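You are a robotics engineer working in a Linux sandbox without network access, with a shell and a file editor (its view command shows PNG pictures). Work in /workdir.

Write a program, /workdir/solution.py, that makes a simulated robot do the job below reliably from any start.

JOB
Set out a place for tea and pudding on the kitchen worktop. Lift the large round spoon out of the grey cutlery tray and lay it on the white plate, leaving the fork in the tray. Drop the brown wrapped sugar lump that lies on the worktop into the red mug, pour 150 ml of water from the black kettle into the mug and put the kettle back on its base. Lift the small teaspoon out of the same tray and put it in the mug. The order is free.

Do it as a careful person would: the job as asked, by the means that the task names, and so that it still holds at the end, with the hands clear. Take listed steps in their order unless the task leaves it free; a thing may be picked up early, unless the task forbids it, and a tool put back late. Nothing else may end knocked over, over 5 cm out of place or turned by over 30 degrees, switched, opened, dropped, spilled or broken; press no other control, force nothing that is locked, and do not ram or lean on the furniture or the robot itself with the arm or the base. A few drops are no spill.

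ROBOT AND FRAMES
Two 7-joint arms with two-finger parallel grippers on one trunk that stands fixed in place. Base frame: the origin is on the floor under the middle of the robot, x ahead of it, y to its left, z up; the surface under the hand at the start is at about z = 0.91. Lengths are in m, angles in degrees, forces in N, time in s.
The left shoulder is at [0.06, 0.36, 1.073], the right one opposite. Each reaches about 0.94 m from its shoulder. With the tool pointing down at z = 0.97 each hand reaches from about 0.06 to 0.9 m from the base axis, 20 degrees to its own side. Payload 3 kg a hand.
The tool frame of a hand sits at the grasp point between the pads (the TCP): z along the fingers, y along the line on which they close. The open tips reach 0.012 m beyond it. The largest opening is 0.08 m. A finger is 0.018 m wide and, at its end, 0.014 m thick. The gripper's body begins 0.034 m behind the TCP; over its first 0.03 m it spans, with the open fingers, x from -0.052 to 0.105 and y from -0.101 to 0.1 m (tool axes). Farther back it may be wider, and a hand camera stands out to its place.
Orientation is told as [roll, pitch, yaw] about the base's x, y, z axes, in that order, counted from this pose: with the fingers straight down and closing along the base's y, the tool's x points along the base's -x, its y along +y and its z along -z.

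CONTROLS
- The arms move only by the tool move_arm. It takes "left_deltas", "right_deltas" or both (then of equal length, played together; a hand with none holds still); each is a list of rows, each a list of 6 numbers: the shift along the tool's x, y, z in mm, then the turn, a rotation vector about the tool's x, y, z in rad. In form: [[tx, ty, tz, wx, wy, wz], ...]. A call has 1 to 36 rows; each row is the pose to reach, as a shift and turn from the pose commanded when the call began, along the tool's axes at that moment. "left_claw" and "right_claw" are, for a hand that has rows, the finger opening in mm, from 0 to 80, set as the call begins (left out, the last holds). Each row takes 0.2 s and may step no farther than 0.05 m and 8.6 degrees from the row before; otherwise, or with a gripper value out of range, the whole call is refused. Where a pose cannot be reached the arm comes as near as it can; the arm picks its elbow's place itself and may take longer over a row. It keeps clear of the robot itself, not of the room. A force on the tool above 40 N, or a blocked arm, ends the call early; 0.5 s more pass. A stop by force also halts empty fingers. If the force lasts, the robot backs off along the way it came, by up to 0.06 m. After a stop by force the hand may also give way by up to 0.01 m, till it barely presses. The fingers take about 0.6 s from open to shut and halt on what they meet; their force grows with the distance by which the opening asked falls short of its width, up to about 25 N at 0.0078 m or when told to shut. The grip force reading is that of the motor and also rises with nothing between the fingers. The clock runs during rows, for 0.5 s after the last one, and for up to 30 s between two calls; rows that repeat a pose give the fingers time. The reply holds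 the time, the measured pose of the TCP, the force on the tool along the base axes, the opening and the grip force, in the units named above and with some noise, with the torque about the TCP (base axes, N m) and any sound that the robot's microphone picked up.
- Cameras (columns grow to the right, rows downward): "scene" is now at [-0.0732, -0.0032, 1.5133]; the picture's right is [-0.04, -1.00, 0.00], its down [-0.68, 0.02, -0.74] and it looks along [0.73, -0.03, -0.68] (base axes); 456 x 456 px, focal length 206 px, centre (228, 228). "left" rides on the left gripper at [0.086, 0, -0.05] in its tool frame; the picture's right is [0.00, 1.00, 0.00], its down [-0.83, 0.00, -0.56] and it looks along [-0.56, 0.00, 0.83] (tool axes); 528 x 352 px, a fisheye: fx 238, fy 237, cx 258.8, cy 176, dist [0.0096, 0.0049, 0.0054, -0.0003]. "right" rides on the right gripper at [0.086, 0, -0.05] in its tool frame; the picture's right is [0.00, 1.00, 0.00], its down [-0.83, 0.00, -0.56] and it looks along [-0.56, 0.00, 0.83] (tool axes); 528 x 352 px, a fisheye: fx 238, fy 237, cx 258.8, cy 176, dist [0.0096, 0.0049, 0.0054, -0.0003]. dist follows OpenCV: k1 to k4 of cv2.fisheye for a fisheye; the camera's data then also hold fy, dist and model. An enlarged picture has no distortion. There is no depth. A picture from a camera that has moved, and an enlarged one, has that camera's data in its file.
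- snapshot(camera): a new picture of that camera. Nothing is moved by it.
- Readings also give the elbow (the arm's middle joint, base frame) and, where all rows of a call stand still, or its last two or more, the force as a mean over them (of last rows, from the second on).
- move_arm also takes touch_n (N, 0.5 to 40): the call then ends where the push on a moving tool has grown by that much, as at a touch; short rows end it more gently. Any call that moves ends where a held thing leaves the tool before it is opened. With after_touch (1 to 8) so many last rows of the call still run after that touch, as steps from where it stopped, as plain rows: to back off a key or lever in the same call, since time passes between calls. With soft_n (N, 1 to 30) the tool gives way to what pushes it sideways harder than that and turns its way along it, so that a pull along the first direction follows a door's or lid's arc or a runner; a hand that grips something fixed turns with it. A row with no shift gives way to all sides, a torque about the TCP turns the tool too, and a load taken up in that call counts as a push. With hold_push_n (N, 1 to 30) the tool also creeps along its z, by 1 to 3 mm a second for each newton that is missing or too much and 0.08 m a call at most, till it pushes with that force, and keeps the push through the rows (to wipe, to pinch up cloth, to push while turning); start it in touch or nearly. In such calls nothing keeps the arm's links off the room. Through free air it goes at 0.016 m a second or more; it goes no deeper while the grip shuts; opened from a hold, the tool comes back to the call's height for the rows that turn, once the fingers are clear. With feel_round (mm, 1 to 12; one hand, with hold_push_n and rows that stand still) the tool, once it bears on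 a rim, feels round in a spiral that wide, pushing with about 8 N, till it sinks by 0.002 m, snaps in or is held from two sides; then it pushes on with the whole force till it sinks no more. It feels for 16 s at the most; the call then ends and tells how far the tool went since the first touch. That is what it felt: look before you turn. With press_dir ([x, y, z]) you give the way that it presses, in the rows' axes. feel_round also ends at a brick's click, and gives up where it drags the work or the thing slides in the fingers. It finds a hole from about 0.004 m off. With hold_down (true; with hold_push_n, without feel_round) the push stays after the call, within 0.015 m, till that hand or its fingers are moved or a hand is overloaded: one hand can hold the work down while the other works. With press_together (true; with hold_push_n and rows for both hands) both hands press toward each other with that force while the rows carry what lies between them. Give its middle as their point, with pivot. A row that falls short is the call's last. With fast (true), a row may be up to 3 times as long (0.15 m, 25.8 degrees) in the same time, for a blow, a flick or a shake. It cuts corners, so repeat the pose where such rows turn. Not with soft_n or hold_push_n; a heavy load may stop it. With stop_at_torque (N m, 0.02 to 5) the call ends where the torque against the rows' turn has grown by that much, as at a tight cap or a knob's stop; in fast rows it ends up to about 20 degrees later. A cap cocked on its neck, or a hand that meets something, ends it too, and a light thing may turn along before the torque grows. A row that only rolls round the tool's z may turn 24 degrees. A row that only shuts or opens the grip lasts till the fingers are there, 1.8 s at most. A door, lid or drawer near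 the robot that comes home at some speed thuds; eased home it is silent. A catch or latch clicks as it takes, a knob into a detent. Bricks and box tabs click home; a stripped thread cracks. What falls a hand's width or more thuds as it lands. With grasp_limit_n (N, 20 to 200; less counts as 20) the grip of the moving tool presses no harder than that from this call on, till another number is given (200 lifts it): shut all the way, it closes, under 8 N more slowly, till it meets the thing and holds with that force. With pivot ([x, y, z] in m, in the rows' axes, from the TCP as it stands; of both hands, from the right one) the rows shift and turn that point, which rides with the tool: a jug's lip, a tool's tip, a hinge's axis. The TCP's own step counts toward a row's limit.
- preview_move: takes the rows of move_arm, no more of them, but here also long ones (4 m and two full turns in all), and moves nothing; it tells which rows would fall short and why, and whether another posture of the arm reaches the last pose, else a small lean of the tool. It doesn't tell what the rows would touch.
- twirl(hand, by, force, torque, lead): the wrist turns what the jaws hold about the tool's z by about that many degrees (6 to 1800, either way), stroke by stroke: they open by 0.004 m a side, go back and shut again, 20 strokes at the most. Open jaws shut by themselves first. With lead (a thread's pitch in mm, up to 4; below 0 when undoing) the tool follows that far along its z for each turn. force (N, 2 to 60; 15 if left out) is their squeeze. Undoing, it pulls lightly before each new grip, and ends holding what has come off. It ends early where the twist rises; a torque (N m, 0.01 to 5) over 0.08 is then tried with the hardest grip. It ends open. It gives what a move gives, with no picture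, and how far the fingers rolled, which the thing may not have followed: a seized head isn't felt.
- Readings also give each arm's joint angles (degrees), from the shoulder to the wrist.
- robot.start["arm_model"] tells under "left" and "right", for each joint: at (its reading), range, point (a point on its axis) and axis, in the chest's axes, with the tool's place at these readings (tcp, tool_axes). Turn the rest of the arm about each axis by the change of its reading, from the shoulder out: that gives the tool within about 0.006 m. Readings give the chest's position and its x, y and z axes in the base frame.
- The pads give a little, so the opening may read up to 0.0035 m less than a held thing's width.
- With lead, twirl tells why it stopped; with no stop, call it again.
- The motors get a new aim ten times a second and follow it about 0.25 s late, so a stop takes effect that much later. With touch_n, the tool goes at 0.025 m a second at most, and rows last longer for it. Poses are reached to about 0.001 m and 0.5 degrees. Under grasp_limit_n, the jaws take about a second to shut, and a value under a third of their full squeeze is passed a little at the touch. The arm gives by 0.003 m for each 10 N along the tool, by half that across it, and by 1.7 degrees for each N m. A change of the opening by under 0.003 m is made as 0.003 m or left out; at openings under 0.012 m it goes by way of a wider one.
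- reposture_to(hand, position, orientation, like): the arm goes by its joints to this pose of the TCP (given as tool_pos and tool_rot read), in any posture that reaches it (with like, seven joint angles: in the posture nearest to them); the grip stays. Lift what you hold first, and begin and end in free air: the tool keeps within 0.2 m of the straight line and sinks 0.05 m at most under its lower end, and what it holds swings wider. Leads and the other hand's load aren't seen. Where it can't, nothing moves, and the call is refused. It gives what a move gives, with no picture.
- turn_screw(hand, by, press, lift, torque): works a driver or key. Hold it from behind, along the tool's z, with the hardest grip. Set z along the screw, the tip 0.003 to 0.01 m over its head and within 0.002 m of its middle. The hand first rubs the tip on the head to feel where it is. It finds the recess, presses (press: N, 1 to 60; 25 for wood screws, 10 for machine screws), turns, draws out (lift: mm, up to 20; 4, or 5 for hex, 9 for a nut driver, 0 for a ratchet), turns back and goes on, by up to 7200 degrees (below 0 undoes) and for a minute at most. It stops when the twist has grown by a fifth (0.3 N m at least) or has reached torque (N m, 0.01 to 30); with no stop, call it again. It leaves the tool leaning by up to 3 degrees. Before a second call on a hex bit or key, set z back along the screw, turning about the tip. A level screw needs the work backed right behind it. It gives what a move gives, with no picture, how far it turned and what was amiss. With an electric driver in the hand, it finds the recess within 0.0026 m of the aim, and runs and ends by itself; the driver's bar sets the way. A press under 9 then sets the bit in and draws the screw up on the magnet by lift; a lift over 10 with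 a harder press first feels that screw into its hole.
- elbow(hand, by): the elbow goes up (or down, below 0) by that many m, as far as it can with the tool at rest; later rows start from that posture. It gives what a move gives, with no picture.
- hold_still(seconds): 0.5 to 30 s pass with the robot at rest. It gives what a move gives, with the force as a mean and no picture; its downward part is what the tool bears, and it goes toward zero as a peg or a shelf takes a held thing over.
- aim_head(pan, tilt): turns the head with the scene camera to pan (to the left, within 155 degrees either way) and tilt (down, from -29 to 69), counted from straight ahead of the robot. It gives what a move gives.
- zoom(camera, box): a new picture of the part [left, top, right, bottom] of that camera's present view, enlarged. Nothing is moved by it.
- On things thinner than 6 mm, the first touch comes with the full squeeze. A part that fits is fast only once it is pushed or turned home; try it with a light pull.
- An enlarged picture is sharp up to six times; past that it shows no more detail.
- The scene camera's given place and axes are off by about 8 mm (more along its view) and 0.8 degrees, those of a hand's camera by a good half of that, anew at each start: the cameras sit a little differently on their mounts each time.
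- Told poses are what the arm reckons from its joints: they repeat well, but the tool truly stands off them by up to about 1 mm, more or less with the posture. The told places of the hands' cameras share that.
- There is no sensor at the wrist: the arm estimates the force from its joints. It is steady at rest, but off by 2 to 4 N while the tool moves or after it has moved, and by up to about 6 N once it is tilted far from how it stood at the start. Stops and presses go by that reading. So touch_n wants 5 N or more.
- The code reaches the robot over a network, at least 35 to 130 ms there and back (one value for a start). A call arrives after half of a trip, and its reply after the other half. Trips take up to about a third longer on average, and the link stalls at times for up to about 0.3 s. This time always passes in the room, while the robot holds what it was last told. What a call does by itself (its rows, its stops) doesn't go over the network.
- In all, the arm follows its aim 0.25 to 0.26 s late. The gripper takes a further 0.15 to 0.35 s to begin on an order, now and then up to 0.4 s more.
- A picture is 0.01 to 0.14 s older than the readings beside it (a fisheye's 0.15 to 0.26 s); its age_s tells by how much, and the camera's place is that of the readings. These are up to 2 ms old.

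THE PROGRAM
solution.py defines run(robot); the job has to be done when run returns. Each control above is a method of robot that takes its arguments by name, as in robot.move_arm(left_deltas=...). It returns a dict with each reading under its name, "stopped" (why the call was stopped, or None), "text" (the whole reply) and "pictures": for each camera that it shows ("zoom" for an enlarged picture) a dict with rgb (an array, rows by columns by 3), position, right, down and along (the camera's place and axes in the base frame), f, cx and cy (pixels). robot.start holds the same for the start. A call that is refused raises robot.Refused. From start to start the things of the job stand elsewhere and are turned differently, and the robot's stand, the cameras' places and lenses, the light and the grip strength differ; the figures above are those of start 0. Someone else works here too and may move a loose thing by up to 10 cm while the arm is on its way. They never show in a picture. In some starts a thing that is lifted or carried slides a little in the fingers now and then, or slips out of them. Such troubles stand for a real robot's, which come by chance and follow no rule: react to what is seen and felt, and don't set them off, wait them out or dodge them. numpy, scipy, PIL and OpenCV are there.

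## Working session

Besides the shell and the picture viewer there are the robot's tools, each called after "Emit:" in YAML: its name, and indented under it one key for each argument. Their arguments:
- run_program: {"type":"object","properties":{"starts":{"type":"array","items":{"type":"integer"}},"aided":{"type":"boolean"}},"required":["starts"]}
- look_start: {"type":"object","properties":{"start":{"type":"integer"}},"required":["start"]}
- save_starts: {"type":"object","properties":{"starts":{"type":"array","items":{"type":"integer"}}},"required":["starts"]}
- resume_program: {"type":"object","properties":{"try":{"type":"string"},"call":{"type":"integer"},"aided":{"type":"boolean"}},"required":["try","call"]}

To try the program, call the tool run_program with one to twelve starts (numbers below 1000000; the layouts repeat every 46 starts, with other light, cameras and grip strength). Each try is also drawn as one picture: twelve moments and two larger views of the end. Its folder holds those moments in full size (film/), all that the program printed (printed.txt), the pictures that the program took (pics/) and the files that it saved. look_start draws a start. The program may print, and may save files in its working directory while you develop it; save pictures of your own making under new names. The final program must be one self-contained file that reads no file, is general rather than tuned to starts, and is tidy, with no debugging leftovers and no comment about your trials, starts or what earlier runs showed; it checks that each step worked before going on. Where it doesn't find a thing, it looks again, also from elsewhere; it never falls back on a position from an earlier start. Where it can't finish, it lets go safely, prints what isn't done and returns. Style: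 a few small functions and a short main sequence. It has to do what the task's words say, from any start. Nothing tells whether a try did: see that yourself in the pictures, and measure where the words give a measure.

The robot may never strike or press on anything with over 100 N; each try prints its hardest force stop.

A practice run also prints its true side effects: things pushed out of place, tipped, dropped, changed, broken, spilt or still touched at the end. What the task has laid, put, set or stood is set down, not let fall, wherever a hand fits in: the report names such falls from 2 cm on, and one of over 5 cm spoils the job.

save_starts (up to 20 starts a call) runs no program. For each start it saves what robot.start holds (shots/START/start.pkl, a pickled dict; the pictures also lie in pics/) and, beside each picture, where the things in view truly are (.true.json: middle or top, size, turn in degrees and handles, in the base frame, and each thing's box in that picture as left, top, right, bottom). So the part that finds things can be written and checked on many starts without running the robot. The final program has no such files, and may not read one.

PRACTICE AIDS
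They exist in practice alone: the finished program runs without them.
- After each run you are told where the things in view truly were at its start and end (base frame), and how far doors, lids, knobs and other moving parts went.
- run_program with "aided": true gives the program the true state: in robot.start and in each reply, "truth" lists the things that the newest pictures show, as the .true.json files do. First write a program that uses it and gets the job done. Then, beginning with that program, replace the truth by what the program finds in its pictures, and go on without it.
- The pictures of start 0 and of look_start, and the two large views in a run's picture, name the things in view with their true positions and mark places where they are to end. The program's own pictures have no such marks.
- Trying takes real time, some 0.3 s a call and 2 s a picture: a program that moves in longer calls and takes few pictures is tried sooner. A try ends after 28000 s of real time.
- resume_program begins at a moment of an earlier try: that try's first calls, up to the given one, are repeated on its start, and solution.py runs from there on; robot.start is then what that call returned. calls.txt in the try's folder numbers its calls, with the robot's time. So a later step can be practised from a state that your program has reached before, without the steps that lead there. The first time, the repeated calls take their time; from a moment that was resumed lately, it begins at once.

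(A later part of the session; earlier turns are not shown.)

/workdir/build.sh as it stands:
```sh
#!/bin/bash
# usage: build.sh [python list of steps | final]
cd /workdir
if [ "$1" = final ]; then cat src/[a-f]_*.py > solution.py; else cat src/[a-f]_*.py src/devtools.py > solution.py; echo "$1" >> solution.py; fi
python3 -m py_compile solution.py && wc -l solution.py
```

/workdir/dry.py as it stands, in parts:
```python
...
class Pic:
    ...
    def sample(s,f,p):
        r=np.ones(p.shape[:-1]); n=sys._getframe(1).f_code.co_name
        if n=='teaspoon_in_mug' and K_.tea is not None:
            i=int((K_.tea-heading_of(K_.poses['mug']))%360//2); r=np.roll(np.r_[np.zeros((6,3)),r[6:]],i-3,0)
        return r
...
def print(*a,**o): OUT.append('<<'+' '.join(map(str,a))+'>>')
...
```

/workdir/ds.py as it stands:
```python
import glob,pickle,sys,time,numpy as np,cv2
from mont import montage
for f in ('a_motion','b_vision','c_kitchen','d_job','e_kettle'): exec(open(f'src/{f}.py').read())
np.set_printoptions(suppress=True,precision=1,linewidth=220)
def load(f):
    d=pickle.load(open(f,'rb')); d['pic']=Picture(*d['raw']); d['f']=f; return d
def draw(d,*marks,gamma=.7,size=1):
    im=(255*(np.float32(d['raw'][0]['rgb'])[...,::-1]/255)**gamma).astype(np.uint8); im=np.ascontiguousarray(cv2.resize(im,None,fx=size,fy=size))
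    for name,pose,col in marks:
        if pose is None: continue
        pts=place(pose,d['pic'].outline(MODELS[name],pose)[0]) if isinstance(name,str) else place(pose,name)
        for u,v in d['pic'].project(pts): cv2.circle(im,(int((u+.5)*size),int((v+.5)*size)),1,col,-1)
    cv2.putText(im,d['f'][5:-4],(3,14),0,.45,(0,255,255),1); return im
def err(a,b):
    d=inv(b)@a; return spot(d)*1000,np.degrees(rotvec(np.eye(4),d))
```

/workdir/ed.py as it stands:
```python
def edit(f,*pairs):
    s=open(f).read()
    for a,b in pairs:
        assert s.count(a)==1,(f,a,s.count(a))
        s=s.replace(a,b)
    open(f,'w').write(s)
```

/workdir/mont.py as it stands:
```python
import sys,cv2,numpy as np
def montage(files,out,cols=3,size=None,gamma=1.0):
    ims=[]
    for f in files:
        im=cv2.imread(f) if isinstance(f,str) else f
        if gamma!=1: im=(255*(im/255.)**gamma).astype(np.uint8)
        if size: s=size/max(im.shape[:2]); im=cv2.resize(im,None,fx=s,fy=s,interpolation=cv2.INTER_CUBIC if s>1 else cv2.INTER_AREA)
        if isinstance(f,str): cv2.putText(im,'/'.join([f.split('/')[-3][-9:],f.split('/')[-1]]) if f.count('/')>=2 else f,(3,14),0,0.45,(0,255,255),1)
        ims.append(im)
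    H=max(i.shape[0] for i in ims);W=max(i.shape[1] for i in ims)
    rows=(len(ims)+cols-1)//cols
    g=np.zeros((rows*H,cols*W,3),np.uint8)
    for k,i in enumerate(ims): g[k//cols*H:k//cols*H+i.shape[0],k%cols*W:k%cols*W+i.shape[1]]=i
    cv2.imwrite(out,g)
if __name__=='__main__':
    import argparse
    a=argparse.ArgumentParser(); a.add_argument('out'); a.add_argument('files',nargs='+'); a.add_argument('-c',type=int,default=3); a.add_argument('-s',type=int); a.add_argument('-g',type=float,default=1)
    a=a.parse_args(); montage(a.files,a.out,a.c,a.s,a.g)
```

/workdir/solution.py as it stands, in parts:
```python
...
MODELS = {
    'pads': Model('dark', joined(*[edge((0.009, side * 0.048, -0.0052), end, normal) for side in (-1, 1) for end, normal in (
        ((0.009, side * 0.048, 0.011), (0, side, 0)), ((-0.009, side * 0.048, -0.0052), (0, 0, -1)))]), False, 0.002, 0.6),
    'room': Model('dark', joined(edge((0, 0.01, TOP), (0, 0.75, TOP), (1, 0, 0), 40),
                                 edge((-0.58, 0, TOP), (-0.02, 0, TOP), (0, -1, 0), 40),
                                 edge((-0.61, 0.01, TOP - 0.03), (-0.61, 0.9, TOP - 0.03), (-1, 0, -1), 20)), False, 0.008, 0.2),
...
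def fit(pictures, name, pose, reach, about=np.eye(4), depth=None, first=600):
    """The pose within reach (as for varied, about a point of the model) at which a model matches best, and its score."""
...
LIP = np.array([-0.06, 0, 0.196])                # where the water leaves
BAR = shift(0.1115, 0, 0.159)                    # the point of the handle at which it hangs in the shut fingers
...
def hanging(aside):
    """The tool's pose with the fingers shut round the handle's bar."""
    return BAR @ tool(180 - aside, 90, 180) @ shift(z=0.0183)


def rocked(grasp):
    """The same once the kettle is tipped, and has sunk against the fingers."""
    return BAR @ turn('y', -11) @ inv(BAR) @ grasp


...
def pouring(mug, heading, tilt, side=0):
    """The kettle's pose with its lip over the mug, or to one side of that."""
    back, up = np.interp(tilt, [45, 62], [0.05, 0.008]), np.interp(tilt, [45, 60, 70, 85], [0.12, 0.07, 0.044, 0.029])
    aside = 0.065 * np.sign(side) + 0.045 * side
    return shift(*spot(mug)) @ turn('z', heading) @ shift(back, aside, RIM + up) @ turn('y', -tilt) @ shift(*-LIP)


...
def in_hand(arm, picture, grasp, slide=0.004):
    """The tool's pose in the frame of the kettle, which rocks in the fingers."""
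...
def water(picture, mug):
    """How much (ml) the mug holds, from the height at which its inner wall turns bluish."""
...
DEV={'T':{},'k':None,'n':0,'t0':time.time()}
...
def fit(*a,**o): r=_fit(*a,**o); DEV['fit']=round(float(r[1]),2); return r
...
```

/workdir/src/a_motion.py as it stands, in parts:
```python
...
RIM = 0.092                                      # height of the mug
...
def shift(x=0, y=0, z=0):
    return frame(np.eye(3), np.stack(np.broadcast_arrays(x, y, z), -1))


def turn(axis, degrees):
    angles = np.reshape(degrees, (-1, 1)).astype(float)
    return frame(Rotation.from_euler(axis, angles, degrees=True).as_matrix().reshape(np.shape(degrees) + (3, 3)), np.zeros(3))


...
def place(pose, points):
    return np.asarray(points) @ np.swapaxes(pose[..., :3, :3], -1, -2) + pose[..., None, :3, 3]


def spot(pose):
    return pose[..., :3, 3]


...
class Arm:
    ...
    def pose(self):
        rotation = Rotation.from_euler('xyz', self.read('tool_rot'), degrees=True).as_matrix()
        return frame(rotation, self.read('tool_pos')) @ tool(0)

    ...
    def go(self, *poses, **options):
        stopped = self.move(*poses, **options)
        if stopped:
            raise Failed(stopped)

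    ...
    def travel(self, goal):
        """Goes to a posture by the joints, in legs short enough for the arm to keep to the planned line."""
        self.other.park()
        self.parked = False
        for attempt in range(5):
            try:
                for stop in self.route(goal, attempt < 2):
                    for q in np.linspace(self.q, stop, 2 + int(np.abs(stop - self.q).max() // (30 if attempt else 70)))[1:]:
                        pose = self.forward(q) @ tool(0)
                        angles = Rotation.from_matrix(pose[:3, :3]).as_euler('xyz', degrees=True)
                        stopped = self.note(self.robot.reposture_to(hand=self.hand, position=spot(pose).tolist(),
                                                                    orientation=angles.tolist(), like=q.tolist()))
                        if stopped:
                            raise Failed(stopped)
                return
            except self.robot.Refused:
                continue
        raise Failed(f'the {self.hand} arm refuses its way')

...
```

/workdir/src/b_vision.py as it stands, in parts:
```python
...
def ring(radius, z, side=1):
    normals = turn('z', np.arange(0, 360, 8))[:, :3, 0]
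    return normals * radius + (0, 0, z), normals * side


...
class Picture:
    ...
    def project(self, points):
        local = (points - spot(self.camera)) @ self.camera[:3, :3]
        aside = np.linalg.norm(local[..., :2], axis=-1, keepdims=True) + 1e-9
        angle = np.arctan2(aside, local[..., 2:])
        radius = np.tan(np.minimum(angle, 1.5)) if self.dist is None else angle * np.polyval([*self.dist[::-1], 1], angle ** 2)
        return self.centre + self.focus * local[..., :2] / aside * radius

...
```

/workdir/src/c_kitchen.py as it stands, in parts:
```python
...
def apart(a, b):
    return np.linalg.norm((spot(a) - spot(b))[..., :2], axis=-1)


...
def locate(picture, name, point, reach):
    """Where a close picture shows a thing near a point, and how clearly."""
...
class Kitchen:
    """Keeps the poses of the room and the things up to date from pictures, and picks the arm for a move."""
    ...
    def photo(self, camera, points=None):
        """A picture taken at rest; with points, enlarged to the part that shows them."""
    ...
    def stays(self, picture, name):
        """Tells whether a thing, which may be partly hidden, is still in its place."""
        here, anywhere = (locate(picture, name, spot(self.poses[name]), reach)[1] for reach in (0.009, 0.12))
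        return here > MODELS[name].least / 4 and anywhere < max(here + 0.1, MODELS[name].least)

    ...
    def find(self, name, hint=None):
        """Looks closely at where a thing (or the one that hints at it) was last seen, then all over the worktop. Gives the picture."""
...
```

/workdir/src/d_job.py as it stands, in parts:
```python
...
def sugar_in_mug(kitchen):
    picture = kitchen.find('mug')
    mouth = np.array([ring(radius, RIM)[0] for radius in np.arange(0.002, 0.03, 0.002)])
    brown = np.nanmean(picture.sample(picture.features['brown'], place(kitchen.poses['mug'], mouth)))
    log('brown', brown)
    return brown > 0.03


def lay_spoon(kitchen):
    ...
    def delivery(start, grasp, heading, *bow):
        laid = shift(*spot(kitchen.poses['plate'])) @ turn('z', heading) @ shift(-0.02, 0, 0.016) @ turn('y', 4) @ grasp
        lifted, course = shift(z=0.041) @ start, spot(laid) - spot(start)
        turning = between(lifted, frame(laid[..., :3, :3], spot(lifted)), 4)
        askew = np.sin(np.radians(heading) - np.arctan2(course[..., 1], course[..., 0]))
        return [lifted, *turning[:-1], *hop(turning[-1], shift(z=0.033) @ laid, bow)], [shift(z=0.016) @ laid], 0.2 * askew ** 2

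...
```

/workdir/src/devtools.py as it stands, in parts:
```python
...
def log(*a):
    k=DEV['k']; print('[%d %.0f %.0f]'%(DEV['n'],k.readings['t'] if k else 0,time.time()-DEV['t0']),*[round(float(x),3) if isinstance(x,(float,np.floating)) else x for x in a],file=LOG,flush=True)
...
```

```bash
cd /workdir; cut -c1-190 runs/034_start2/log.txt | grep -v "water \|in hand" 
```

```text
[13 16 16] ready
[16 18 29] survey [0.89, 0.73, 0.58, 0.84] plate [ 1.6 -4.3  0. ] tray [-4.2  0.9  0. ] sugar [-2.4 -2.4  0. ] mug [ 2.4 -9.6  0. ] kettle [-8.6  2.2  0. ]
[21 39 44] sees mug True [0.69] err [-2.8  1.3  0. ] rot [0.  0.  1.6]
[21 39 48] choose handle the mug right [-0.07, 1.54] [82.2, -13.94, -0.26, 0.0, -0.0, 0.0, 0.02] 4s
[26 49 56] stays mug True 0.58 0.58
[27 49 58] MOVED mug [0.678, -0.339, 0.956] [0.616, -0.311, 0.956] 142.0 143.0 tool at 0.107
[29 53 61] stays mug True 0.11 0.32
[30 60 65] touch False short by [-0.6 -0.5  0.1] z 0.994
[31 61 67] grip right 0.0
[31 61 67] PRINT the fingers missed the mug
[36 69 74] sees mug True [0.6] err [-3.1  1.2  0. ] rot [0.  0.  1.2]
[36 69 74] rim 0.013 1.259 248
[44 83 86] survey [0.89, 0.73, 0.67, 0.85] plate [ 1.6 -4.3  0. ] tray [-4.2  0.9  0. ] sugar [-2.4 -2.4  0. ] mug [-3.1  1.2  0. ] kettle [-8.6  2.2  0. ]
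[50 97 97] sees mug True [0.69] err [-1.   1.9  0. ] rot [0. 0. 1.]
[50 97 101] choose handle the mug right [1.41, 1.52] [115.74, 9.02, 0.36, 0.0, -0.0, -0.03, 0.05] 4s
[56 110 110] stays mug True 0.64 0.64
[59 114 115] stays mug True 0.55 0.55
[60 120 119] touch False short by [ 0.2  0.  -0.6] z 0.993
[61 122 121] grip right 0.0052
[61 122 122] choose carry the mug on right [1.58] [-0.0, -0.0, -0.01, 0.01] 1s
[66 129 131] touch True short by [0.3 0.2 3. ] z 0.995
[71 136 138] sees mug True [0.71] err [ 0.6 -1.6  0. ] rot [0.  0.  1.3]
[71 136 138] rim 1.967 2.0 62
[71 136 138] === DONE fetch_mug real 122s
[77 145 146] survey [0.89, 0.73, 0.61, 0.86] plate [ 1.6 -4.3  0. ] tray [-4.2  0.9  0. ] sugar [-2.4 -2.4  0. ] mug [ 0.6 -1.6  0. ] kettle [-8.6  2.2  0. ]
[89 166 184] kettle 0.66 err [0.6 0.8 0. ] rot [ 0.   0.  -0.6] z 0.926 base [0.86, -0.135, 0.921] true [ 860.2 -135.3  925.9]
[89 166 191] choose pour right [1.34, 1.53] [167.87, -0.12, 127.37, 1.0, -0.02, 0.06, 0.04] 7s
[89 166 194] choose turn the kettle right [-0.12, 1.23] [-95.86, 29.83, 48.41, 1.53, -0.54] 3s
[94 205 219] grip right 0.0241
[97 214 232] choose turn the kettle right [1.56, 1.56] [-16.39, 46.77, 4.51, 1.2, -0.06] 3s
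[104 229 243] grip right 0.0229
[123 264 292] kettle 0.61 err [-1.3  3.8  0. ] rot [ 0.   0.  -0.2] z 0.926 base [0.86, -0.135, 0.921] true [ 859.7 -134.2  925.9]
[123 264 297] choose lift the kettle right [-0.05, 1.53] [0.32, 118.81, 1.0, -0.04, 0.04, 0.03] 5s
[129 302 322] grip right 0.0
[135 312 341] choose carry the kettle on right [1.57] [127.92, 1.0, 0.04, 0.02, 0.06] 2s
[139 329 358] stays mug True 0.38 0.38
[142 333 366] tilt 75 volume 0
[148 349 397] stays mug True 0.5 0.5
[151 354 405] tilt 78.452 volume 0
[157 370 440] stays mug True 0.54 0.54
[160 374 447] tilt 81.905 volume 0
[166 390 499] stays mug True 0.54 0.54
[169 394 511] tilt 85.357 volume 0
[175 410 602] stays mug True 0.47 0.47
[178 414 612] tilt 88.81 volume 52.64
[184 430 688] stays mug True 0.45 0.45
[187 434 697] tilt 91.009 volume 114.68
[193 449 768] stays mug True 0.44 0.44
[196 453 777] tilt 91.73 volume 167.32
[208 476 811] stands [3.2 1.8 0.4] [-0.4  1.4  0.9]
[225 506 846] kettle 0.6 err [-0.9 -1.1  0. ] rot [0. 0. 1.] z 0.926 base [0.86, -0.135, 0.921] true [ 858.  -135.6  926. ]
[231 525 860] survey [0.89, 0.73, 0.57, 0.86] plate [ 1.6 -4.3  0. ] tray [-4.2  0.9  0. ] sugar [-2.4 -2.4  0. ] mug [ 0.6 -1.6  0. ] kettle [-0.9 -1.1  0. ]
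[236 533 866] sees sugar True [0.79] err [ 0.5 -1.   0. ] rot [0.  0.  0.7]
[236 533 868] choose handle the sugar right [1.28, 1.31] [176.79, 11.75, -0.0, 167.84, -19.7, -0.0, 0.02, 0.02] 2s
[241 541 874] stays sugar True 0.63 0.63
[244 544 877] stays sugar True 0.61 0.61
[245 550 881] touch False short by [-0.1  0.1 -0.5] z 0.923
[246 551 882] grip right 0.0215
[246 551 882] choose carry the sugar on right [1.43] [74.0, -0.31, 0.01, 0.02, 0.04] 0s
[249 557 890] stays mug True 0.63 0.63
[251 560 895] MOVED wrapped sugar lump [0.544, -0.203, 1.013] [0.555, -0.21, 0.952] -106.0 -103.0 tool at 0.069
[252 561 898] MOVED wrapped sugar lump [0.555, -0.21, 0.952] [0.56, -0.21, 0.957] -103.0 -109.0 tool at 0.164
[255 567 903] sees mug True [0.73] err [-1.5  1.4  0. ] rot [0.  0.  1.5]
[255 567 903] brown 0.024
[262 575 912] survey [0.89, 0.73, 0.17, 0.82] plate [ 1.6 -4.3  0. ] tray [-4.2  0.9  0. ] sugar NONE mug [-1.5  1.4  0. ] kettle [-0.9 -1.1  0. ]
[268 585 922] sees sugar False [0.05] 
[272 589 926] sees sugar False [0.39] 
[275 592 930] sees sugar False [0.03] 
[281 601 940] sees sugar False [0.2] 
[287 609 947] sees sugar False [0.09] 
[290 612 950] sees sugar False [0.02] 
[290 612 950] PRINT the sugar is nowhere to be seen
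[295 620 959] sees mug True [0.73] err [-1.5  1.8  0. ] rot [0. 0. 2.]
[295 620 959] brown 0.052
[295 620 959] === DONE drop_sugar real 113s
[302 628 967] survey [0.89, 0.73, 0.26, 0.82] plate [ 1.6 -4.3  0. ] tray [-4.2  0.9  0. ] sugar NONE mug [-1.5  1.8  0. ] kettle [-0.9 -1.1  0. ]
[307 637 975] sees teaspoon True [0.89, 0.85, 0.78, 0.73] err [-2.2  0.9 -0.9] rot [0.  0.  1.1]
[307 637 975] sees tray True [0.74] err [-1.3  1.3  0. ] rot [0.  0.  0.4]
[307 637 978] choose handle the teaspoon right [1.17, 1.33] [-0.04, 0.0, 16.25, -57.37, 73.23, -0.01, -0.06, 0.04] 3s
[317 657 995] stays teaspoon True 0.94 0.94
[320 661 1000] stays teaspoon True 0.85 0.85
[322 668 1007] touch True short by [-2.2 -0.1  7.4] z 0.928
[323 670 1008] grip right 0.0089
[323 670 1009] choose carry the teaspoon on right [1.52] [-124.04, 71.59, -0.01, -0.03, 0.01] 1s
[326 678 1018] stays mug True 0.52 0.52
[328 686 1031] touch False short by [-0.4 -0.3  0.3] z 1.026
[329 686 1033] MOVED wrapped sugar lump [0.56, -0.203, 0.951] [0.56, -0.192, 0.948] -108.0 179.0 tool at 0.08
[329 686 1033] MOVED teaspoon [0.546, -0.202, 0.982] [0.555, -0.194, 0.973] -124.0 -128.0 tool at 0.055
[330 688 1037] MOVED wrapped sugar lump [0.56, -0.192, 0.948] [0.55, -0.188, 0.954] 179.0 162.0 tool at 0.161
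[334 695 1043] sees mug True [0.74] err [-1.7  1.6  0. ] rot [0.  0.  1.8]
[334 695 1043] rim 0.0 1.795 266
[334 695 1043] === DONE stand_teaspoon real 84s
[340 703 1050] survey [0.89, 0.73, 0.16, 0.81] plate [ 1.6 -4.3  0. ] tray [-1.3  1.3  0. ] sugar NONE mug [-1.7  1.6  0. ] kettle [-0.9 -1.1  0. ]
[346 713 1058] sees mug True [0.74] err [-0.5  1.9  0. ] rot [0.  0.  1.9]
[346 713 1058] rim 0.0 2.0 266
[346 713 1060] choose handle the mug right [1.33, 1.52] [147.85, 6.68, 0.4, 0.0, 0.01, -0.04, 0.04] 2s
[351 720 1067] stays mug True 0.56 0.56
[354 724 1071] stays mug True 0.48 0.48
[355 730 1075] touch False short by [-0.1  0.  -0.1] z 0.994
[356 732 1079] grip right 0.0056
[356 732 1079] choose carry the mug on right [1.55] [-0.0, 0.01, -0.01, 0.02] 0s
[361 740 1094] touch True short by [0.3 0.1 3.4] z 0.996
[367 748 1106] sees mug True [0.72] err [-1.   2.4  0. ] rot [0. 0. 1.]
[367 748 1106] rim 0.0 1.688 260
[367 748 1106] === DONE return_mug real 63s
[376 761 1117] survey [0.89, 0.73, 0.46, 0.81] plate [ 1.6 -4.3  0. ] tray [-1.3  1.3  0. ] sugar [-296.   105.3  -31. ] mug [-1.   2.4  0. ] kettle [-0.9 -1.1  0. ]
[380 768 1123] sees spoon True [0.94, 0.87, 0.87, 0.77, 0.72] err [ 1.6 -0.5  1.1] rot [0.  0.  0.5]
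[380 768 1124] sees tray True [0.67] err [ 1.6 -1.   0. ] rot [  -0.    -0.  -179.5]
[380 768 1126] choose handle the spoon right [1.33, 1.34] [0.01, -0.0, 1.98, 0.58, -74.55, 0.01, 0.02] 3s
[389 786 1143] stays spoon True 0.96 0.96
[392 791 1147] stays spoon True 0.95 0.95
[394 798 1153] touch True short by [-0.2  0.   5.7] z 0.926
[395 800 1154] grip right 0.0089
[395 800 1154] choose carry the spoon on right [1.57] [-80.71, 0.0, -0.0] 1s
[398 809 1163] stays plate True 0.41 0.44
[401 814 1168] touch True short by [ 0.3  0.  12.7] z 0.945
[406 820 1174] sees plate True [0.89] err [-2.   3.3  0. ] rot [  0.    0.  -27.6]
[406 820 1174] on plate 0.742 0.03
[406 820 1174] === DONE lay_spoon real 68s
```

View /workdir/runs/034_start2/film.png

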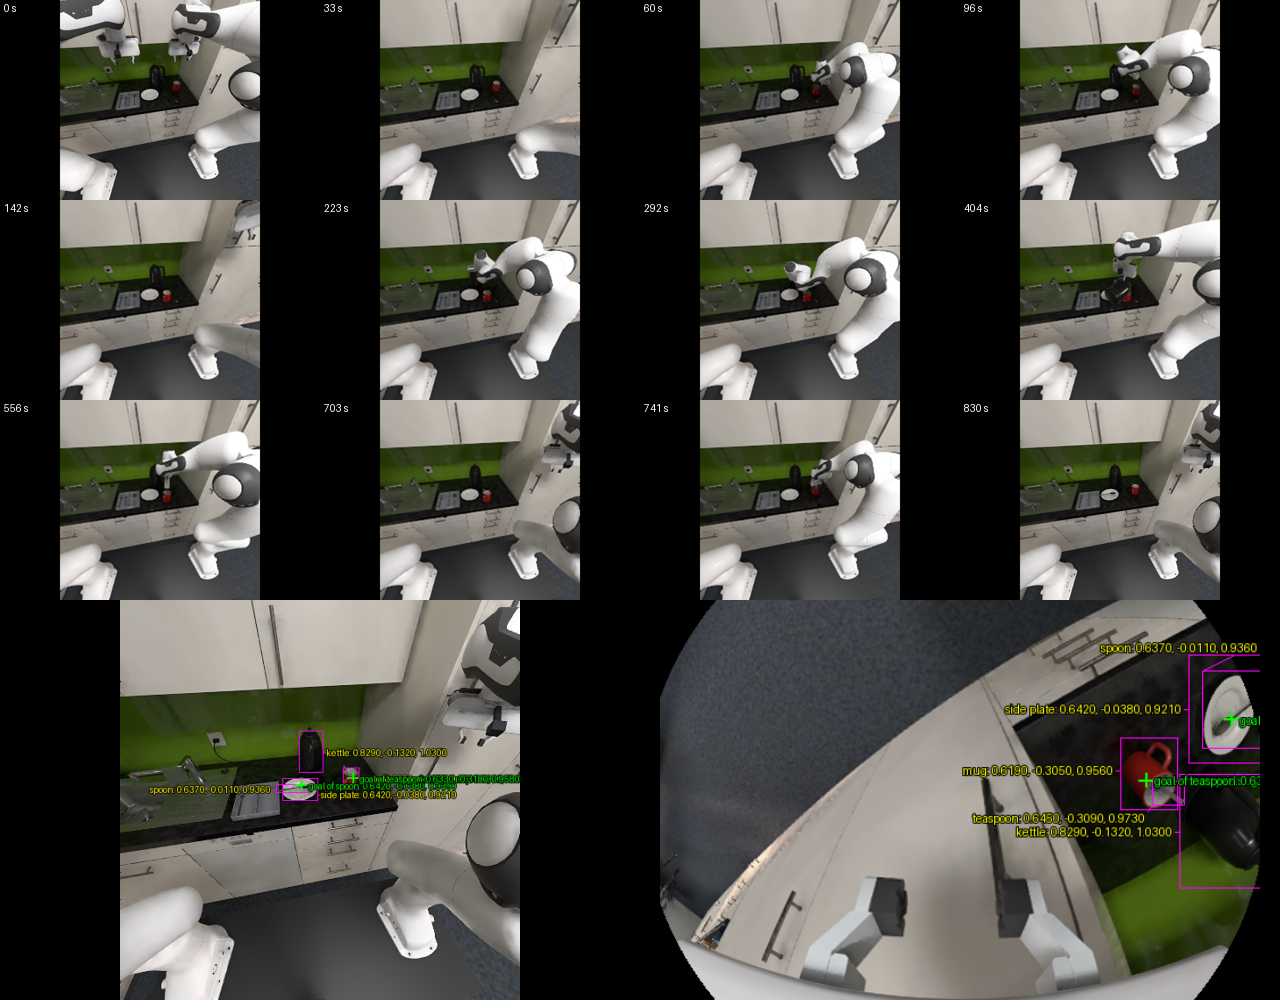

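```bash
cd /workdir; cut -c1-150 runs/034_start5/log.txt | grep -E "tilt [0-9.]+ vol|brown|rim|on plate|PRINT|MOVED|DEV|STOP|TEXT|stands|touch|FAILED"; echo; grep -h "in hand" runs/034_start?/log.txt | sed 's/err .* true tilt/true tilt/' | cut -c1-150; echo; grep -h " stays " runs/0[23]*/log.txt | awk '{print $5,$6,$7,$8}' | sort | uniq -c | awk '{printf "%s %s %s/%s; ",$2,$3,$4,$5}'
```

```text
[33 62 67] touch False short by [ 0.4 -0.1 -0.2] z 0.994
[38 70 76] touch False short by [0.4 0.1 2.1] z 0.994
[43 78 84] rim 0.68 1.96 130
[106 253 320] tilt 75 volume 0
[115 274 361] tilt 78.452 volume 0
[124 294 418] tilt 81.905 volume 0
[133 315 520] tilt 85.357 volume 16.92
[142 335 616] tilt 88.407 volume 78.96
[151 355 694] tilt 89.979 volume 157.92
[163 379 728] stands [-1.7  1.   2.8] [-0.9 -0.2 -0. ]
[195 446 801] touch False short by [ 0.7  0.2 -0.2] z 0.924
[201 457 816] MOVED wrapped sugar lump [0.456, -0.47, 1.012] [0.443, -0.465, 0.951] 89.0 87.0 tool at 0.07
[202 459 818] MOVED wrapped sugar lump [0.443, -0.465, 0.951] [0.44, -0.465, 0.955] 87.0 85.0 tool at 0.166
[205 464 822] brown 0.049
[228 505 860] touch True short by [-2.3 -0.5  9.1] z 0.928
[234 524 885] touch False short by [ 0.8  0.  -0.2] z 1.033
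[235 524 889] MOVED wrapped sugar lump [0.439, -0.465, 0.955] [0.44, -0.464, 0.95] 84.0 79.0 tool at 0.089
[235 524 889] MOVED teaspoon [0.467, -0.472, 0.986] [0.446, -0.46, 0.973] -23.0 -21.0 tool at 0.067
[242 536 902] rim 0.0 2.0 44
[249 544 912] rim 0.0 2.0 44
[259 576 952] touch False short by [0.  0.  0.1] z 0.994
[265 585 968] touch True short by [-0.  -0.   3.3] z 0.996
[267 587 973] DEVIATES move_arm right from [  12.7    6.2  -40.1  124.5    4.4   50.1 -177.7] want [  13.9   -2.   -40.   116.8   -2.2   64.  -172.9] 
[271 593 978] rim 0.0 2.0 48
[292 630 1016] touch True short by [-0.2 -0.7  8.7] z 0.927
[300 647 1035] touch True short by [0.3 0.5 8.3] z 0.944
[305 654 1041] on plate 0.781 0.024

[132 304 327] in hand 0.54 tcp [ 95.1   0.2 150.5] dir [ 0.   1.2 -0.9] true tilt [ 0.3 -0.1] lip [376.  59. 212.] on base [0.6 0.9 5.3]
[135 312 339] in hand 0.55 tcp [ 95.3   0.6 153.5] dir [0.9 1.6 0.1] true tilt [ 2.  -0.7] lip [376.6  61.8 263.9] on base [-4.3  5.7 59.1]
[139 329 360] in hand 0.43 tcp [ 93.9   0.3 151.2] dir [ 1.1 -9.6 -0.2] true tilt [66.2  0.2] lip [-75.7 -81.3 163.4]
[148 349 400] in hand 0.43 tcp [ 92.1   0.5 153.3] dir [  1.1 -12.    0. ] true tilt [68.7  0.6] lip [-92.5 -61.3 138.1]
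[157 370 442] in hand 0.42 tcp [ 91.6  -0.  153.4] dir [  1.2 -11.9  -0.3] true tilt [72.   0.7] lip [-93.2 -59.5 130.1]
[166 390 501] in hand 0.43 tcp [ 91.9   1.  153.1] dir [  0.7 -12.1  -0.9] true tilt [75.2  0.5] lip [-93.3 -59.9 125.1]
[175 410 604] in hand 0.42 tcp [ 92.5  -0.9 153.7] dir [  2.1 -12.5  -0.8] true tilt [78.9  0.5] lip [-93.7 -58.9 122.6]
[184 430 690] in hand 0.43 tcp [ 91.8   0.7 153. ] dir [  0.9 -11.9  -1.3] true tilt [80.4  0.2] lip [-95.6 -59.8 121.2]
[193 449 769] in hand 0.42 tcp [ 92.1   0.6 152.3] dir [  0.9 -11.8  -1.3] true tilt [81.6  0.1] lip [-94.  -60.5 119.7]
[201 465 795] in hand 0.54 tcp [ 96.2  -1.5 155.1] dir [-0.8  2.8 -0.9] true tilt [-0.6  0.1] lip [374.2  53.3 260.3] on base [ 1.9 -4.4 52.6]
[204 470 802] in hand 0.54 tcp [ 95.9  -0.1 156. ] dir [-1.6  2.3 -0.2] true tilt [-0.8 -0. ] lip [373.6  59.8 227.8] on base [ 1.8  0.8 20. ]
[208 476 811] in hand 0.54 tcp [ 96.4  -1.  153.5] dir [-0.7  3.9 -1.1] true tilt [-0.6  0.2] lip [373.8  60.2 213.3] on base [ 1.1 -0.7  5.7]
[96 225 277] in hand 0.49 tcp [ 93.1   0.2 151.7] dir [8.  0.3 0.5] true tilt [ 1.  -0.1] lip [326.3  72.5 211.7] on base [-1.9 -2.1  5.9]
[99 233 289] in hand 0.45 tcp [ 96.4   1.4 159.7] dir [ 9.5 -1.1 -0.8] true tilt [ 2.9 -1.3] lip [332.2  75.8 261.8] on base [ 2.3  7.4 58.2]
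[103 249 315] in hand 0.48 tcp [ 94.5   1.5 152.1] dir [ 9.4 -9.7  0.8] true tilt [69.1 -0.1] lip [-110.6  -19.4  160.3]
[112 269 355] in hand 0.49 tcp [ 93.    1.4 152.1] dir [  9.9 -10.3   0.7] true tilt [72. -0.] lip [-108.7    6.3  137.1]
[121 290 409] in hand 0.5 tcp [ 92.2   1.3 154.7] dir [ 10.  -12.    0.6] true tilt [74.8 -0. ] lip [-109.8    5.9  131.7]
[130 310 510] in hand 0.49 tcp [ 92.5   1.3 152. ] dir [ 10.1 -10.6   0.7] true tilt [78.6 -0.2] lip [-110.2    7.7  125.6]
[139 331 608] in hand 0.49 tcp [ 92.8   1.1 152.1] dir [ 10.1 -10.9   0.5] true tilt [81.  -0.2] lip [-111.3    6.   123.6]
[148 351 687] in hand 0.49 tcp [ 92.3   1.2 154.7] dir [ 10.1 -12.4   0.5] true tilt [82.7 -0.3] lip [-110.4    6.   122.5]
[156 368 713] in hand 0.48 tcp [ 94.4   0.5 157.3] dir [9.7 1.7 0. ] true tilt [ 2.4 -1.5] lip [324.5  74.5 257.4] on base [-2.6  5.4 53.1]
[159 373 719] in hand 0.49 tcp [ 94.6   1.4 154.6] dir [9.  3.7 0.6] true tilt [-0.5 -0.8] lip [325.1  75.1 227.7] on base [ 0.4 -3.7 20.2]
[163 379 728] in hand 0.49 tcp [ 94.2   1.4 155.4] dir [9.  2.9 0.2] true tilt [-3.  -0.4] lip [325.   78.3 218.5] on base [ 1.9 -9.2  8.7]

mug False 0.15/0.15; mug False 0.18/0.21; mug False 0.18/0.23; mug True 0.11/0.32; mug True 0.22/0.22; mug True 0.23/0.23; mug True 0.24/0.24; mug True 0.27/0.27; mug True 0.3/0.3; mug True 0.31/0.31; mug True 0.32/0.32; mug True 0.33/0.33; mug True 0.34/0.34; mug True 0.36/0.36; mug True 0.38/0.38; mug True 0.4/0.4; mug True 0.42/0.42; mug True 0.43/0.43; mug True 0.44/0.44; mug True 0.45/0.45; mug True 0.47/0.47; mug True 0.48/0.48; mug True 0.49/0.49; mug True 0.5/0.5; mug True 0.52/0.52; mug True 0.53/0.53; mug True 0.54/0.54; mug True 0.55/0.55; mug True 0.56/0.56; mug True 0.57/0.57; mug True 0.58/0.58; mug True 0.6/0.6; mug True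 0.61/0.61; mug True 0.62/0.62; mug True 0.63/0.63; mug True 0.64/0.64; mug True 0.66/0.66; mug True 0.67/0.67; plate True 0.41/0.44; plate True 0.47/0.47; plate True 0.7/0.7; plate True 0.72/0.72; spoon False 0.57/0.69; spoon True 0.62/0.71; spoon True 0.81/0.81; spoon True 0.82/0.82; spoon True 0.83/0.83; spoon True 0.84/0.84; spoon True 0.85/0.85; spoon True 0.95/0.95; spoon True 0.96/0.96; sugar True 0.23/0.28; sugar True 0.36/0.36; sugar True 0.5/0.54; sugar True 0.61/0.61; sugar True 0.63/0.63; sugar True 0.67/0.67; sugar True 0.69/0.69; sugar True 0.77/0.77; sugar True 0.78/0.78; teaspoon True 0.73/0.73; teaspoon True 0.75/0.75; teaspoon True 0.82/0.82; teaspoon True 0.85/0.85; teaspoon True 0.86/0.86; teaspoon True 0.94/0.94; teaspoon True 0.95/0.95; teaspoon True 0.96/0.96; 
```

```bash
cd /workdir; export OMP_NUM_THREADS=1 OPENBLAS_NUM_THREADS=1; ls runs/034_start2/d02*.pkl runs/034_start2/d25*.pkl runs/034_start2/d29*.pkl; cat > g1.py <<'E'
from ds import *
ims=[]
for n in ('026_take','029_take'):
    d=load(f'runs/034_start2/d{n}.pkl'); im=draw(d,('mug',d['poses']['mug'],(0,255,0))); ims.append(cv2.resize(im,(528,352)))
for n in ('255_view','295_view'):
    d=load(f'runs/034_start2/d{n}.pkl'); im=draw(d,size=4); u,v=(d['pic'].project(spot(d['poses']['mug'])+(0,0,RIM))*4).astype(int); ims.append(im[v-176:v+176,u-264:u+264])
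montage(ims,'mine/g1.png',2)
E
python3 -W ignore g1.py
```

```text
runs/034_start2/d021_view.pkl
runs/034_start2/d026_take.pkl
runs/034_start2/d029_take.pkl
runs/034_start2/d255_view.pkl
runs/034_start2/d290_view.pkl
runs/034_start2/d295_view.pkl
```

View /workdir/mine/g1.png

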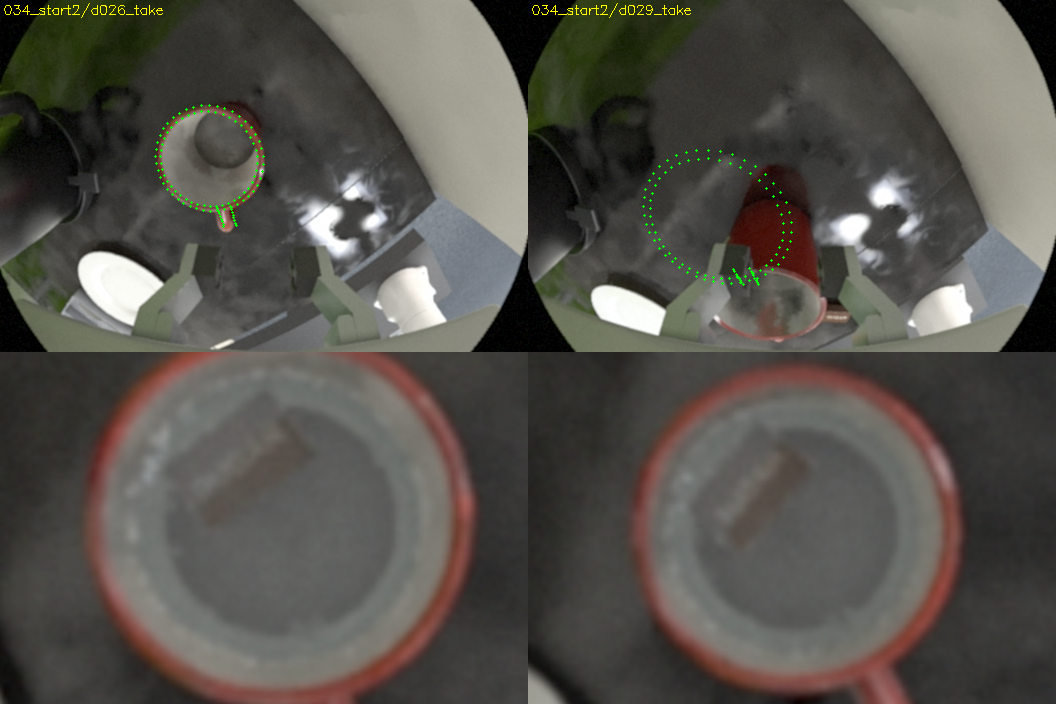

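```bash
cd /workdir; export OMP_NUM_THREADS=1 OPENBLAS_NUM_THREADS=1; cat > g3.py <<'E'
from ds import *
import re
rows=[]
for lg in sorted(glob.glob('runs/0[23]*/log.txt')):
    run=lg[:-8]
    for l in open(lg):
        m=re.match(r'\[(\d+) .*sees mug True',l)
        if not m: continue
        fs=glob.glob(f'{run}/d{int(m[1]):03d}_view.pkl')
        if not fs: continue
        d=load(fs[0]); p=d['pic']; 
        mug,sc=locate(p,'mug',spot(d['true']['mug']),.02); s=d['true']['sugar']; t=d['true']['teaspoon']
        has=s is not None and apart(s,mug)<.035; tea=t is not None and apart(t,mug)<.05
        mouth=place(mug,np.array([ring(r,RIM)[0] for r in np.arange(.002,.029,.002)]))
        r,g,b=np.moveaxis(np.log(p.sample(p.rgb+1,mouth)),-1,0)
        o=[]
        for f in (r-b,r-g):
            o+=[np.nanpercentile(f,97)-np.nanmedian(f),np.nanpercentile(f,97)-np.nanpercentile(f,25)]
        eye=spot(p.camera)-spot(mug)-(0,0,RIM)
        print(fs[0][5:-9],'S' if has else '-','T' if tea else '-','lean %2.0f'%np.degrees(np.arctan2(np.hypot(*eye[:2]),eye[2])),np.round(o,3).tolist(),'%.3f'%np.nanmean(p.sample(p.features['brown'],mouth)))
E
python3 -W ignore g3.py | sort -k2,3 -s
```

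```text
024_start0/d017 - - lean  1 [0.10199999809265137, 0.11500000208616257, 0.06199999898672104, 0.07199999690055847] 0.001
024_start0/d032 - - lean  1 [0.0729999989271164, 0.08399999886751175, 0.05299999937415123, 0.05999999865889549] 0.005
024_start3/d019 - - lean  1 [0.09700000286102295, 0.11100000143051147, 0.0430000014603138, 0.04699999839067459] 0.000
024_start3/d033 - - lean  1 [0.08799999952316284, 0.10000000149011612, 0.02800000086426735, 0.03200000151991844] 0.000
024_start3/d061 - - lean  1 [0.06599999964237213, 0.07199999690055847, 0.017999999225139618, 0.020999999716877937] 0.000
025_start0/d017 - - lean  1 [0.10199999809265137, 0.11400000005960464, 0.06400000303983688, 0.07500000298023224] 0.001
025_start0/d032 - - lean  1 [0.0689999982714653, 0.07900000363588333, 0.04800000041723251, 0.054999999701976776] 0.004
025_start0/d059 - - lean  1 [0.04899999871850014, 0.05900000035762787, 0.024000000208616257, 0.03099999949336052] 0.001
025_start3/d020 - - lean  1 [0.10999999940395355, 0.12600000202655792, 0.03200000151991844, 0.03799999877810478] 0.000
025_start3/d034 - - lean  1 [0.0949999988079071, 0.10700000077486038, 0.03500000014901161, 0.039000000804662704] 0.000
025_start3/d063 - - lean  1 [0.06300000101327896, 0.0689999982714653, 0.017999999225139618, 0.02199999988079071] 0.000
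026_start12/d015 - - lean  1 [0.0560000017285347, 0.06300000101327896, 0.035999998450279236, 0.03999999910593033] 0.002
026_start156/d016 - - lean  1 [0.07900000363588333, 0.09000000357627869, 0.05400000140070915, 0.06300000101327896] 0.009
026_start16/d020 - - lean  0 [0.10899999737739563, 0.11699999868869781, 0.03400000184774399, 0.041999999433755875] 0.001
026_start17/d013 - - lean  6 [0.04500000178813934, 0.06300000101327896, 0.028999999165534973, 0.03999999910593033] 0.000
026_start29/d013 - - lean  2 [0.05299999937415123, 0.06599999964237213, 0.027000000700354576, 0.035999998450279236] 0.000
026_start36/d014 - - lean 10 [0.0430000014603138, 0.05900000035762787, 0.024000000208616257, 0.03200000151991844] 0.000
026_start64/d016 - - lean  1 [0.04800000041723251, 0.054999999701976776, 0.023000000044703484, 0.02800000086426735] 0.001
027_start0/d020 - - lean  2 [0.10400000214576721, 0.11699999868869781, 0.07100000232458115, 0.07999999821186066] 0.001
027_start0/d023 - - lean  1 [0.09300000220537186, 0.10700000077486038, 0.06700000166893005, 0.07500000298023224] 0.006
027_start0/d043 - - lean  1 [0.04600000008940697, 0.054999999701976776, 0.02199999988079071, 0.02800000086426735] 0.000
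027_start3/d018 - - lean  1 [0.1120000034570694, 0.12700000405311584, 0.03799999877810478, 0.0430000014603138] 0.000
027_start3/d021 - - lean  1 [0.09200000017881393, 0.10400000214576721, 0.029999999329447746, 0.03500000014901161] 0.000
027_start3/d040 - - lean  1 [0.057999998331069946, 0.06499999761581421, 0.01600000075995922, 0.01899999938905239] 0.000
029_start3/d008 - - lean 27 [0.0989999994635582, 0.11599999666213989, 0.039000000804662704, 0.052000001072883606] 0.000
029_start3/d014 - - lean 44 [0.06800000369548798, 0.09099999815225601, 0.01899999938905239, 0.02800000086426735] 0.000
034_start2/d021 - - lean  3 [0.08299999684095383, 0.09000000357627869, 0.041999999433755875, 0.04800000041723251] 0.002
034_start2/d036 - - lean 17 [0.03500000014901161, 0.05299999937415123, 0.02800000086426735, 0.03500000014901161] 0.000
034_start2/d050 - - lean  1 [0.05000000074505806, 0.057999998331069946, 0.020999999716877937, 0.028999999165534973] 0.001
034_start2/d071 - - lean  1 [0.035999998450279236, 0.04600000008940697, 0.01899999938905239, 0.02500000037252903] 0.000
034_start5/d021 - - lean 10 [0.07000000029802322, 0.0860000029206276, 0.029999999329447746, 0.03799999877810478] 0.000
034_start5/d043 - - lean  1 [0.06199999898672104, 0.07000000029802322, 0.024000000208616257, 0.028999999165534973] 0.000
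027_start3/d380 - T lean  1 [0.12700000405311584, 0.1379999965429306, 0.02500000037252903, 0.035999998450279236] 0.000
031_start3/d165 - T lean  2 [0.26600000262260437, 0.27399998903274536, 0.13899999856948853, 0.1459999978542328] 0.013
034_start2/d367 - T lean  1 [0.11900000274181366, 0.12999999523162842, 0.054999999701976776, 0.06199999898672104] 0.006
034_start5/d271 - T lean  2 [0.06199999898672104, 0.07199999690055847, 0.04699999839067459, 0.05900000035762787] 0.001
025_start0/d139 S - lean  1 [0.4189999997615814, 0.44999998807907104, 0.2540000081062317, 0.27000001072883606] 0.326
025_start0/d410 S - lean  2 [0.17299999296665192, 0.1809999942779541, 0.11400000005960464, 0.12399999797344208] 0.027
025_start3/d139 S - lean  1 [0.2460000067949295, 0.27900001406669617, 0.17100000381469727, 0.18299999833106995] 0.193
025_start3/d401 S - lean 17 [0.1469999998807907, 0.1599999964237213, 0.09700000286102295, 0.1120000034570694] 0.014
025_start3/d420 S - lean 20 [0.1340000033378601, 0.14800000190734863, 0.09200000017881393, 0.10700000077486038] 0.009
025_start3/d440 S - lean  6 [0.1459999978542328, 0.16200000047683716, 0.10000000149011612, 0.11500000208616257] 0.016
025_start3/d463 S - lean 19 [0.10999999940395355, 0.13099999725818634, 0.07199999690055847, 0.09099999815225601] 0.013
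025_start3/d482 S - lean 20 [0.11999999731779099, 0.14000000059604645, 0.06800000369548798, 0.09000000357627869] 0.007
025_start3/d499 S - lean 16 [0.09200000017881393, 0.10599999874830246, 0.06400000303983688, 0.07999999821186066] 0.005
027_start0/d291 S - lean  1 [0.30399999022483826, 0.328000009059906, 0.210999995470047, 0.2280000001192093] 0.278
027_start3/d294 S - lean  1 [0.44200000166893005, 0.4480000138282776, 0.2540000081062317, 0.25999999046325684] 0.099
031_start3/d029 S - lean  1 [0.4909999966621399, 0.4959999918937683, 0.2879999876022339, 0.2939999997615814] 0.115
034_start2/d255 S - lean  1 [0.18199999630451202, 0.1889999955892563, 0.11100000143051147, 0.12200000137090683] 0.024
034_start2/d295 S - lean  0 [0.23800000548362732, 0.24500000476837158, 0.14100000262260437, 0.15000000596046448] 0.052
034_start5/d205 S - lean  2 [0.3400000035762787, 0.3479999899864197, 0.2070000022649765, 0.2160000056028366] 0.049
025_start0/d447 S T lean  2 [0.12300000339746475, 0.13300000131130219, 0.07800000160932541, 0.08500000089406967] 0.017
025_start0/d458 S T lean  1 [0.12300000339746475, 0.13300000131130219, 0.07400000095367432, 0.08399999886751175] 0.019
025_start0/d476 S T lean  2 [0.125, 0.13500000536441803, 0.07000000029802322, 0.07800000160932541] 0.023
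025_start0/d489 S T lean  1 [0.13300000131130219, 0.14300000667572021, 0.07400000095367432, 0.0820000022649765] 0.017
027_start0/d329 S T lean  1 [0.16099999845027924, 0.18000000715255737, 0.12600000202655792, 0.13500000536441803] 0.045
027_start0/d341 S T lean  2 [0.17900000512599945, 0.20200000703334808, 0.1340000033378601, 0.14300000667572021] 0.048
027_start0/d361 S T lean  1 [0.09399999678134918, 0.10700000077486038, 0.07100000232458115, 0.08399999886751175] 0.006
027_start3/d331 S T lean  2 [0.0949999988079071, 0.10999999940395355, 0.03400000184774399, 0.04600000008940697] 0.000
027_start3/d343 S T lean  1 [0.09799999743700027, 0.10599999874830246, 0.02800000086426735, 0.035999998450279236] 0.000
027_start3/d359 S T lean  1 [0.1080000028014183, 0.11800000071525574, 0.03400000184774399, 0.041999999433755875] 0.000
031_start3/d064 S T lean  2 [0.2590000033378601, 0.2709999978542328, 0.14800000190734863, 0.15600000321865082] 0.039
031_start3/d077 S T lean  0 [0.23899999260902405, 0.25, 0.13699999451637268, 0.14399999380111694] 0.034
031_start3/d094 S T lean  2 [0.27399998903274536, 0.28600001335144043, 0.14000000059604645, 0.1469999998807907] 0.028
031_start3/d104 S T lean  0 [0.2840000092983246, 0.2930000126361847, 0.1420000046491623, 0.14900000393390656] 0.034
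031_start3/d122 S T lean  2 [0.2540000081062317, 0.27000001072883606, 0.1379999965429306, 0.1459999978542328] 0.033
031_start3/d134 S T lean  0 [0.2590000033378601, 0.26899999380111694, 0.14300000667572021, 0.14900000393390656] 0.027
034_start2/d334 S T lean  1 [0.12399999797344208, 0.13500000536441803, 0.057999998331069946, 0.06499999761581421] 0.006
034_start2/d346 S T lean  0 [0.13600000739097595, 0.14900000393390656, 0.07999999821186066, 0.09200000017881393] 0.016
034_start5/d242 S T lean  1 [0.0560000017285347, 0.06499999761581421, 0.027000000700354576, 0.03999999910593033] 0.000
034_start5/d249 S T lean  3 [0.05900000035762787, 0.06800000369548798, 0.02800000086426735, 0.039000000804662704] 0.000
```

```bash
cd /workdir; export OMP_NUM_THREADS=1 OPENBLAS_NUM_THREADS=1; python3 - <<'E'
from ed import edit
edit('src/c_kitchen.py',("return here > MODELS[name].least / 4 and anywhere < max(here + 0.1, MODELS[name].least)","return here > max(0.15, anywhere - 0.15)"))
edit('src/d_job.py',
("""    picture = kitchen.find('mug')
    mouth = np.array([ring(radius, RIM)[0] for radius in np.arange(0.002, 0.03, 0.002)])
    brown = np.nanmean(picture.sample(picture.features['brown'], place(kitchen.poses['mug'], mouth)))
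    log('brown', brown)
    return brown > 0.03
""","""    \"\"\"Looks into the mug, and tells whether a part of its inside is browner than the rest.\"\"\"
    picture = kitchen.find('mug')
    mouth = np.array([ring(radius, RIM)[0] for radius in np.arange(0.002, 0.029, 0.002)])
    r, g, _ = np.moveaxis(picture.sample(picture.rgb + 1, place(kitchen.poses['mug'], mouth)), -1, 0)
    most, usual = np.nanpercentile(np.log(r / g), (97, 50))
    log('brown', most - usual)
    return most - usual > 0.075
"""),
("shift(-0.02, 0, 0.016)","shift(-0.012, 0, 0.016)"))
edit('src/a_motion.py',("""                        angles = Rotation.from_matrix(pose[:3, :3]).as_euler('xyz', degrees=True)
""","""                        angles = Rotation.from_matrix(pose[:3, :3]).as_euler('xyz', degrees=True)
"""))
E
sed -n 1147p solution.py; grep -n "as_euler" src/[a-f]_*.py; sed -n 136,150p runs/034_start2/calls.txt | cut -c1-160; cat > src/x5.py <<'E'
RESUME=('034_start2',137)
def run(robot):
    k=Kitchen(robot); arm=k.arms[1]; poses=k.poses; heading,side=127.92,1
    grasp=BAR@turn('z',1)@inv(BAR)@hanging(0.3); tipped=rocked(grasp); grasp=tipped
    def P(tilt,side=0):
        stray=place(tipped@inv(grasp),[LIP])[0]-LIP
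        return pouring(poses['mug'],heading,tilt,side)@shift(*-stray)@tipped
    def tt():
        K=DEV['kettle']; return round(float(np.degrees(np.arctan2(K[2,0],K[2,2]))),2)
    def gauge(tilt):
        nonlocal grasp
        arm.go(P(tilt-8,side),step=.012,swing=2.5)
        grasp=in_hand(arm,k.photo(arm.hand),grasp)
        picture=k.photo(arm.hand,place(poses['mug'],ring(0.05,RIM)[0]))
        mug,_=fit([picture],'mug',poses['mug'],(0.008,0.008))
        return water(picture,fit([picture],'mug',mug,(0.001,0.001),depth=0.001)[0])
    gauge(80); gauge(85)
    for tilt,rest in PLAN:
        arm.go(P(tilt-8),step=.012,swing=2.5); a=tt()
        if rest<30: arm.go(*[P(tilt)]*(1+rest),P(tilt-8),step=.012,swing=2.5,rest=5); b=None
        else:
            arm.go(P(tilt),step=.012,swing=2.5); b=[tt()]
            for i in range(rest-30):
                r=k.robot.hold_still(seconds=1); log('hold',r['t'],r['right_contact_force'],r['right_wrist_torque'],tt())
            arm.go(P(tilt-8),step=.012,swing=2.5,rest=5)
        c=tt(); log('DOSE',tilt,rest,a,b,c,gauge(tilt))
PLAN=[(89,0),(89,0),(89,5),(89,5),(89,40),(92,0),(92,0),(92,0),(92,5),(92,38)]
E
./build.sh "$(cat src/x5.py)"
```

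```text
    arm, grasp = seize_kettle(kitchen)
src/a_motion.py:347:                        angles = Rotation.from_matrix(pose[:3, :3]).as_euler('xyz', degrees=True)
136 323.4 s move_arm
137 327.5 s move_arm
138 328.6 s hold_still
139 328.8 s snapshot
140 333.3 s hold_still
141 333.4 s snapshot
142 333.6 s zoom
143 336.7 s move_arm
144 343.1 s move_arm
145 345.5 s move_arm
146 348.1 s move_arm
147 349.3 s hold_still
148 349.4 s snapshot
149 354.0 s hold_still
150 354.1 s snapshot
1359 solution.py
```

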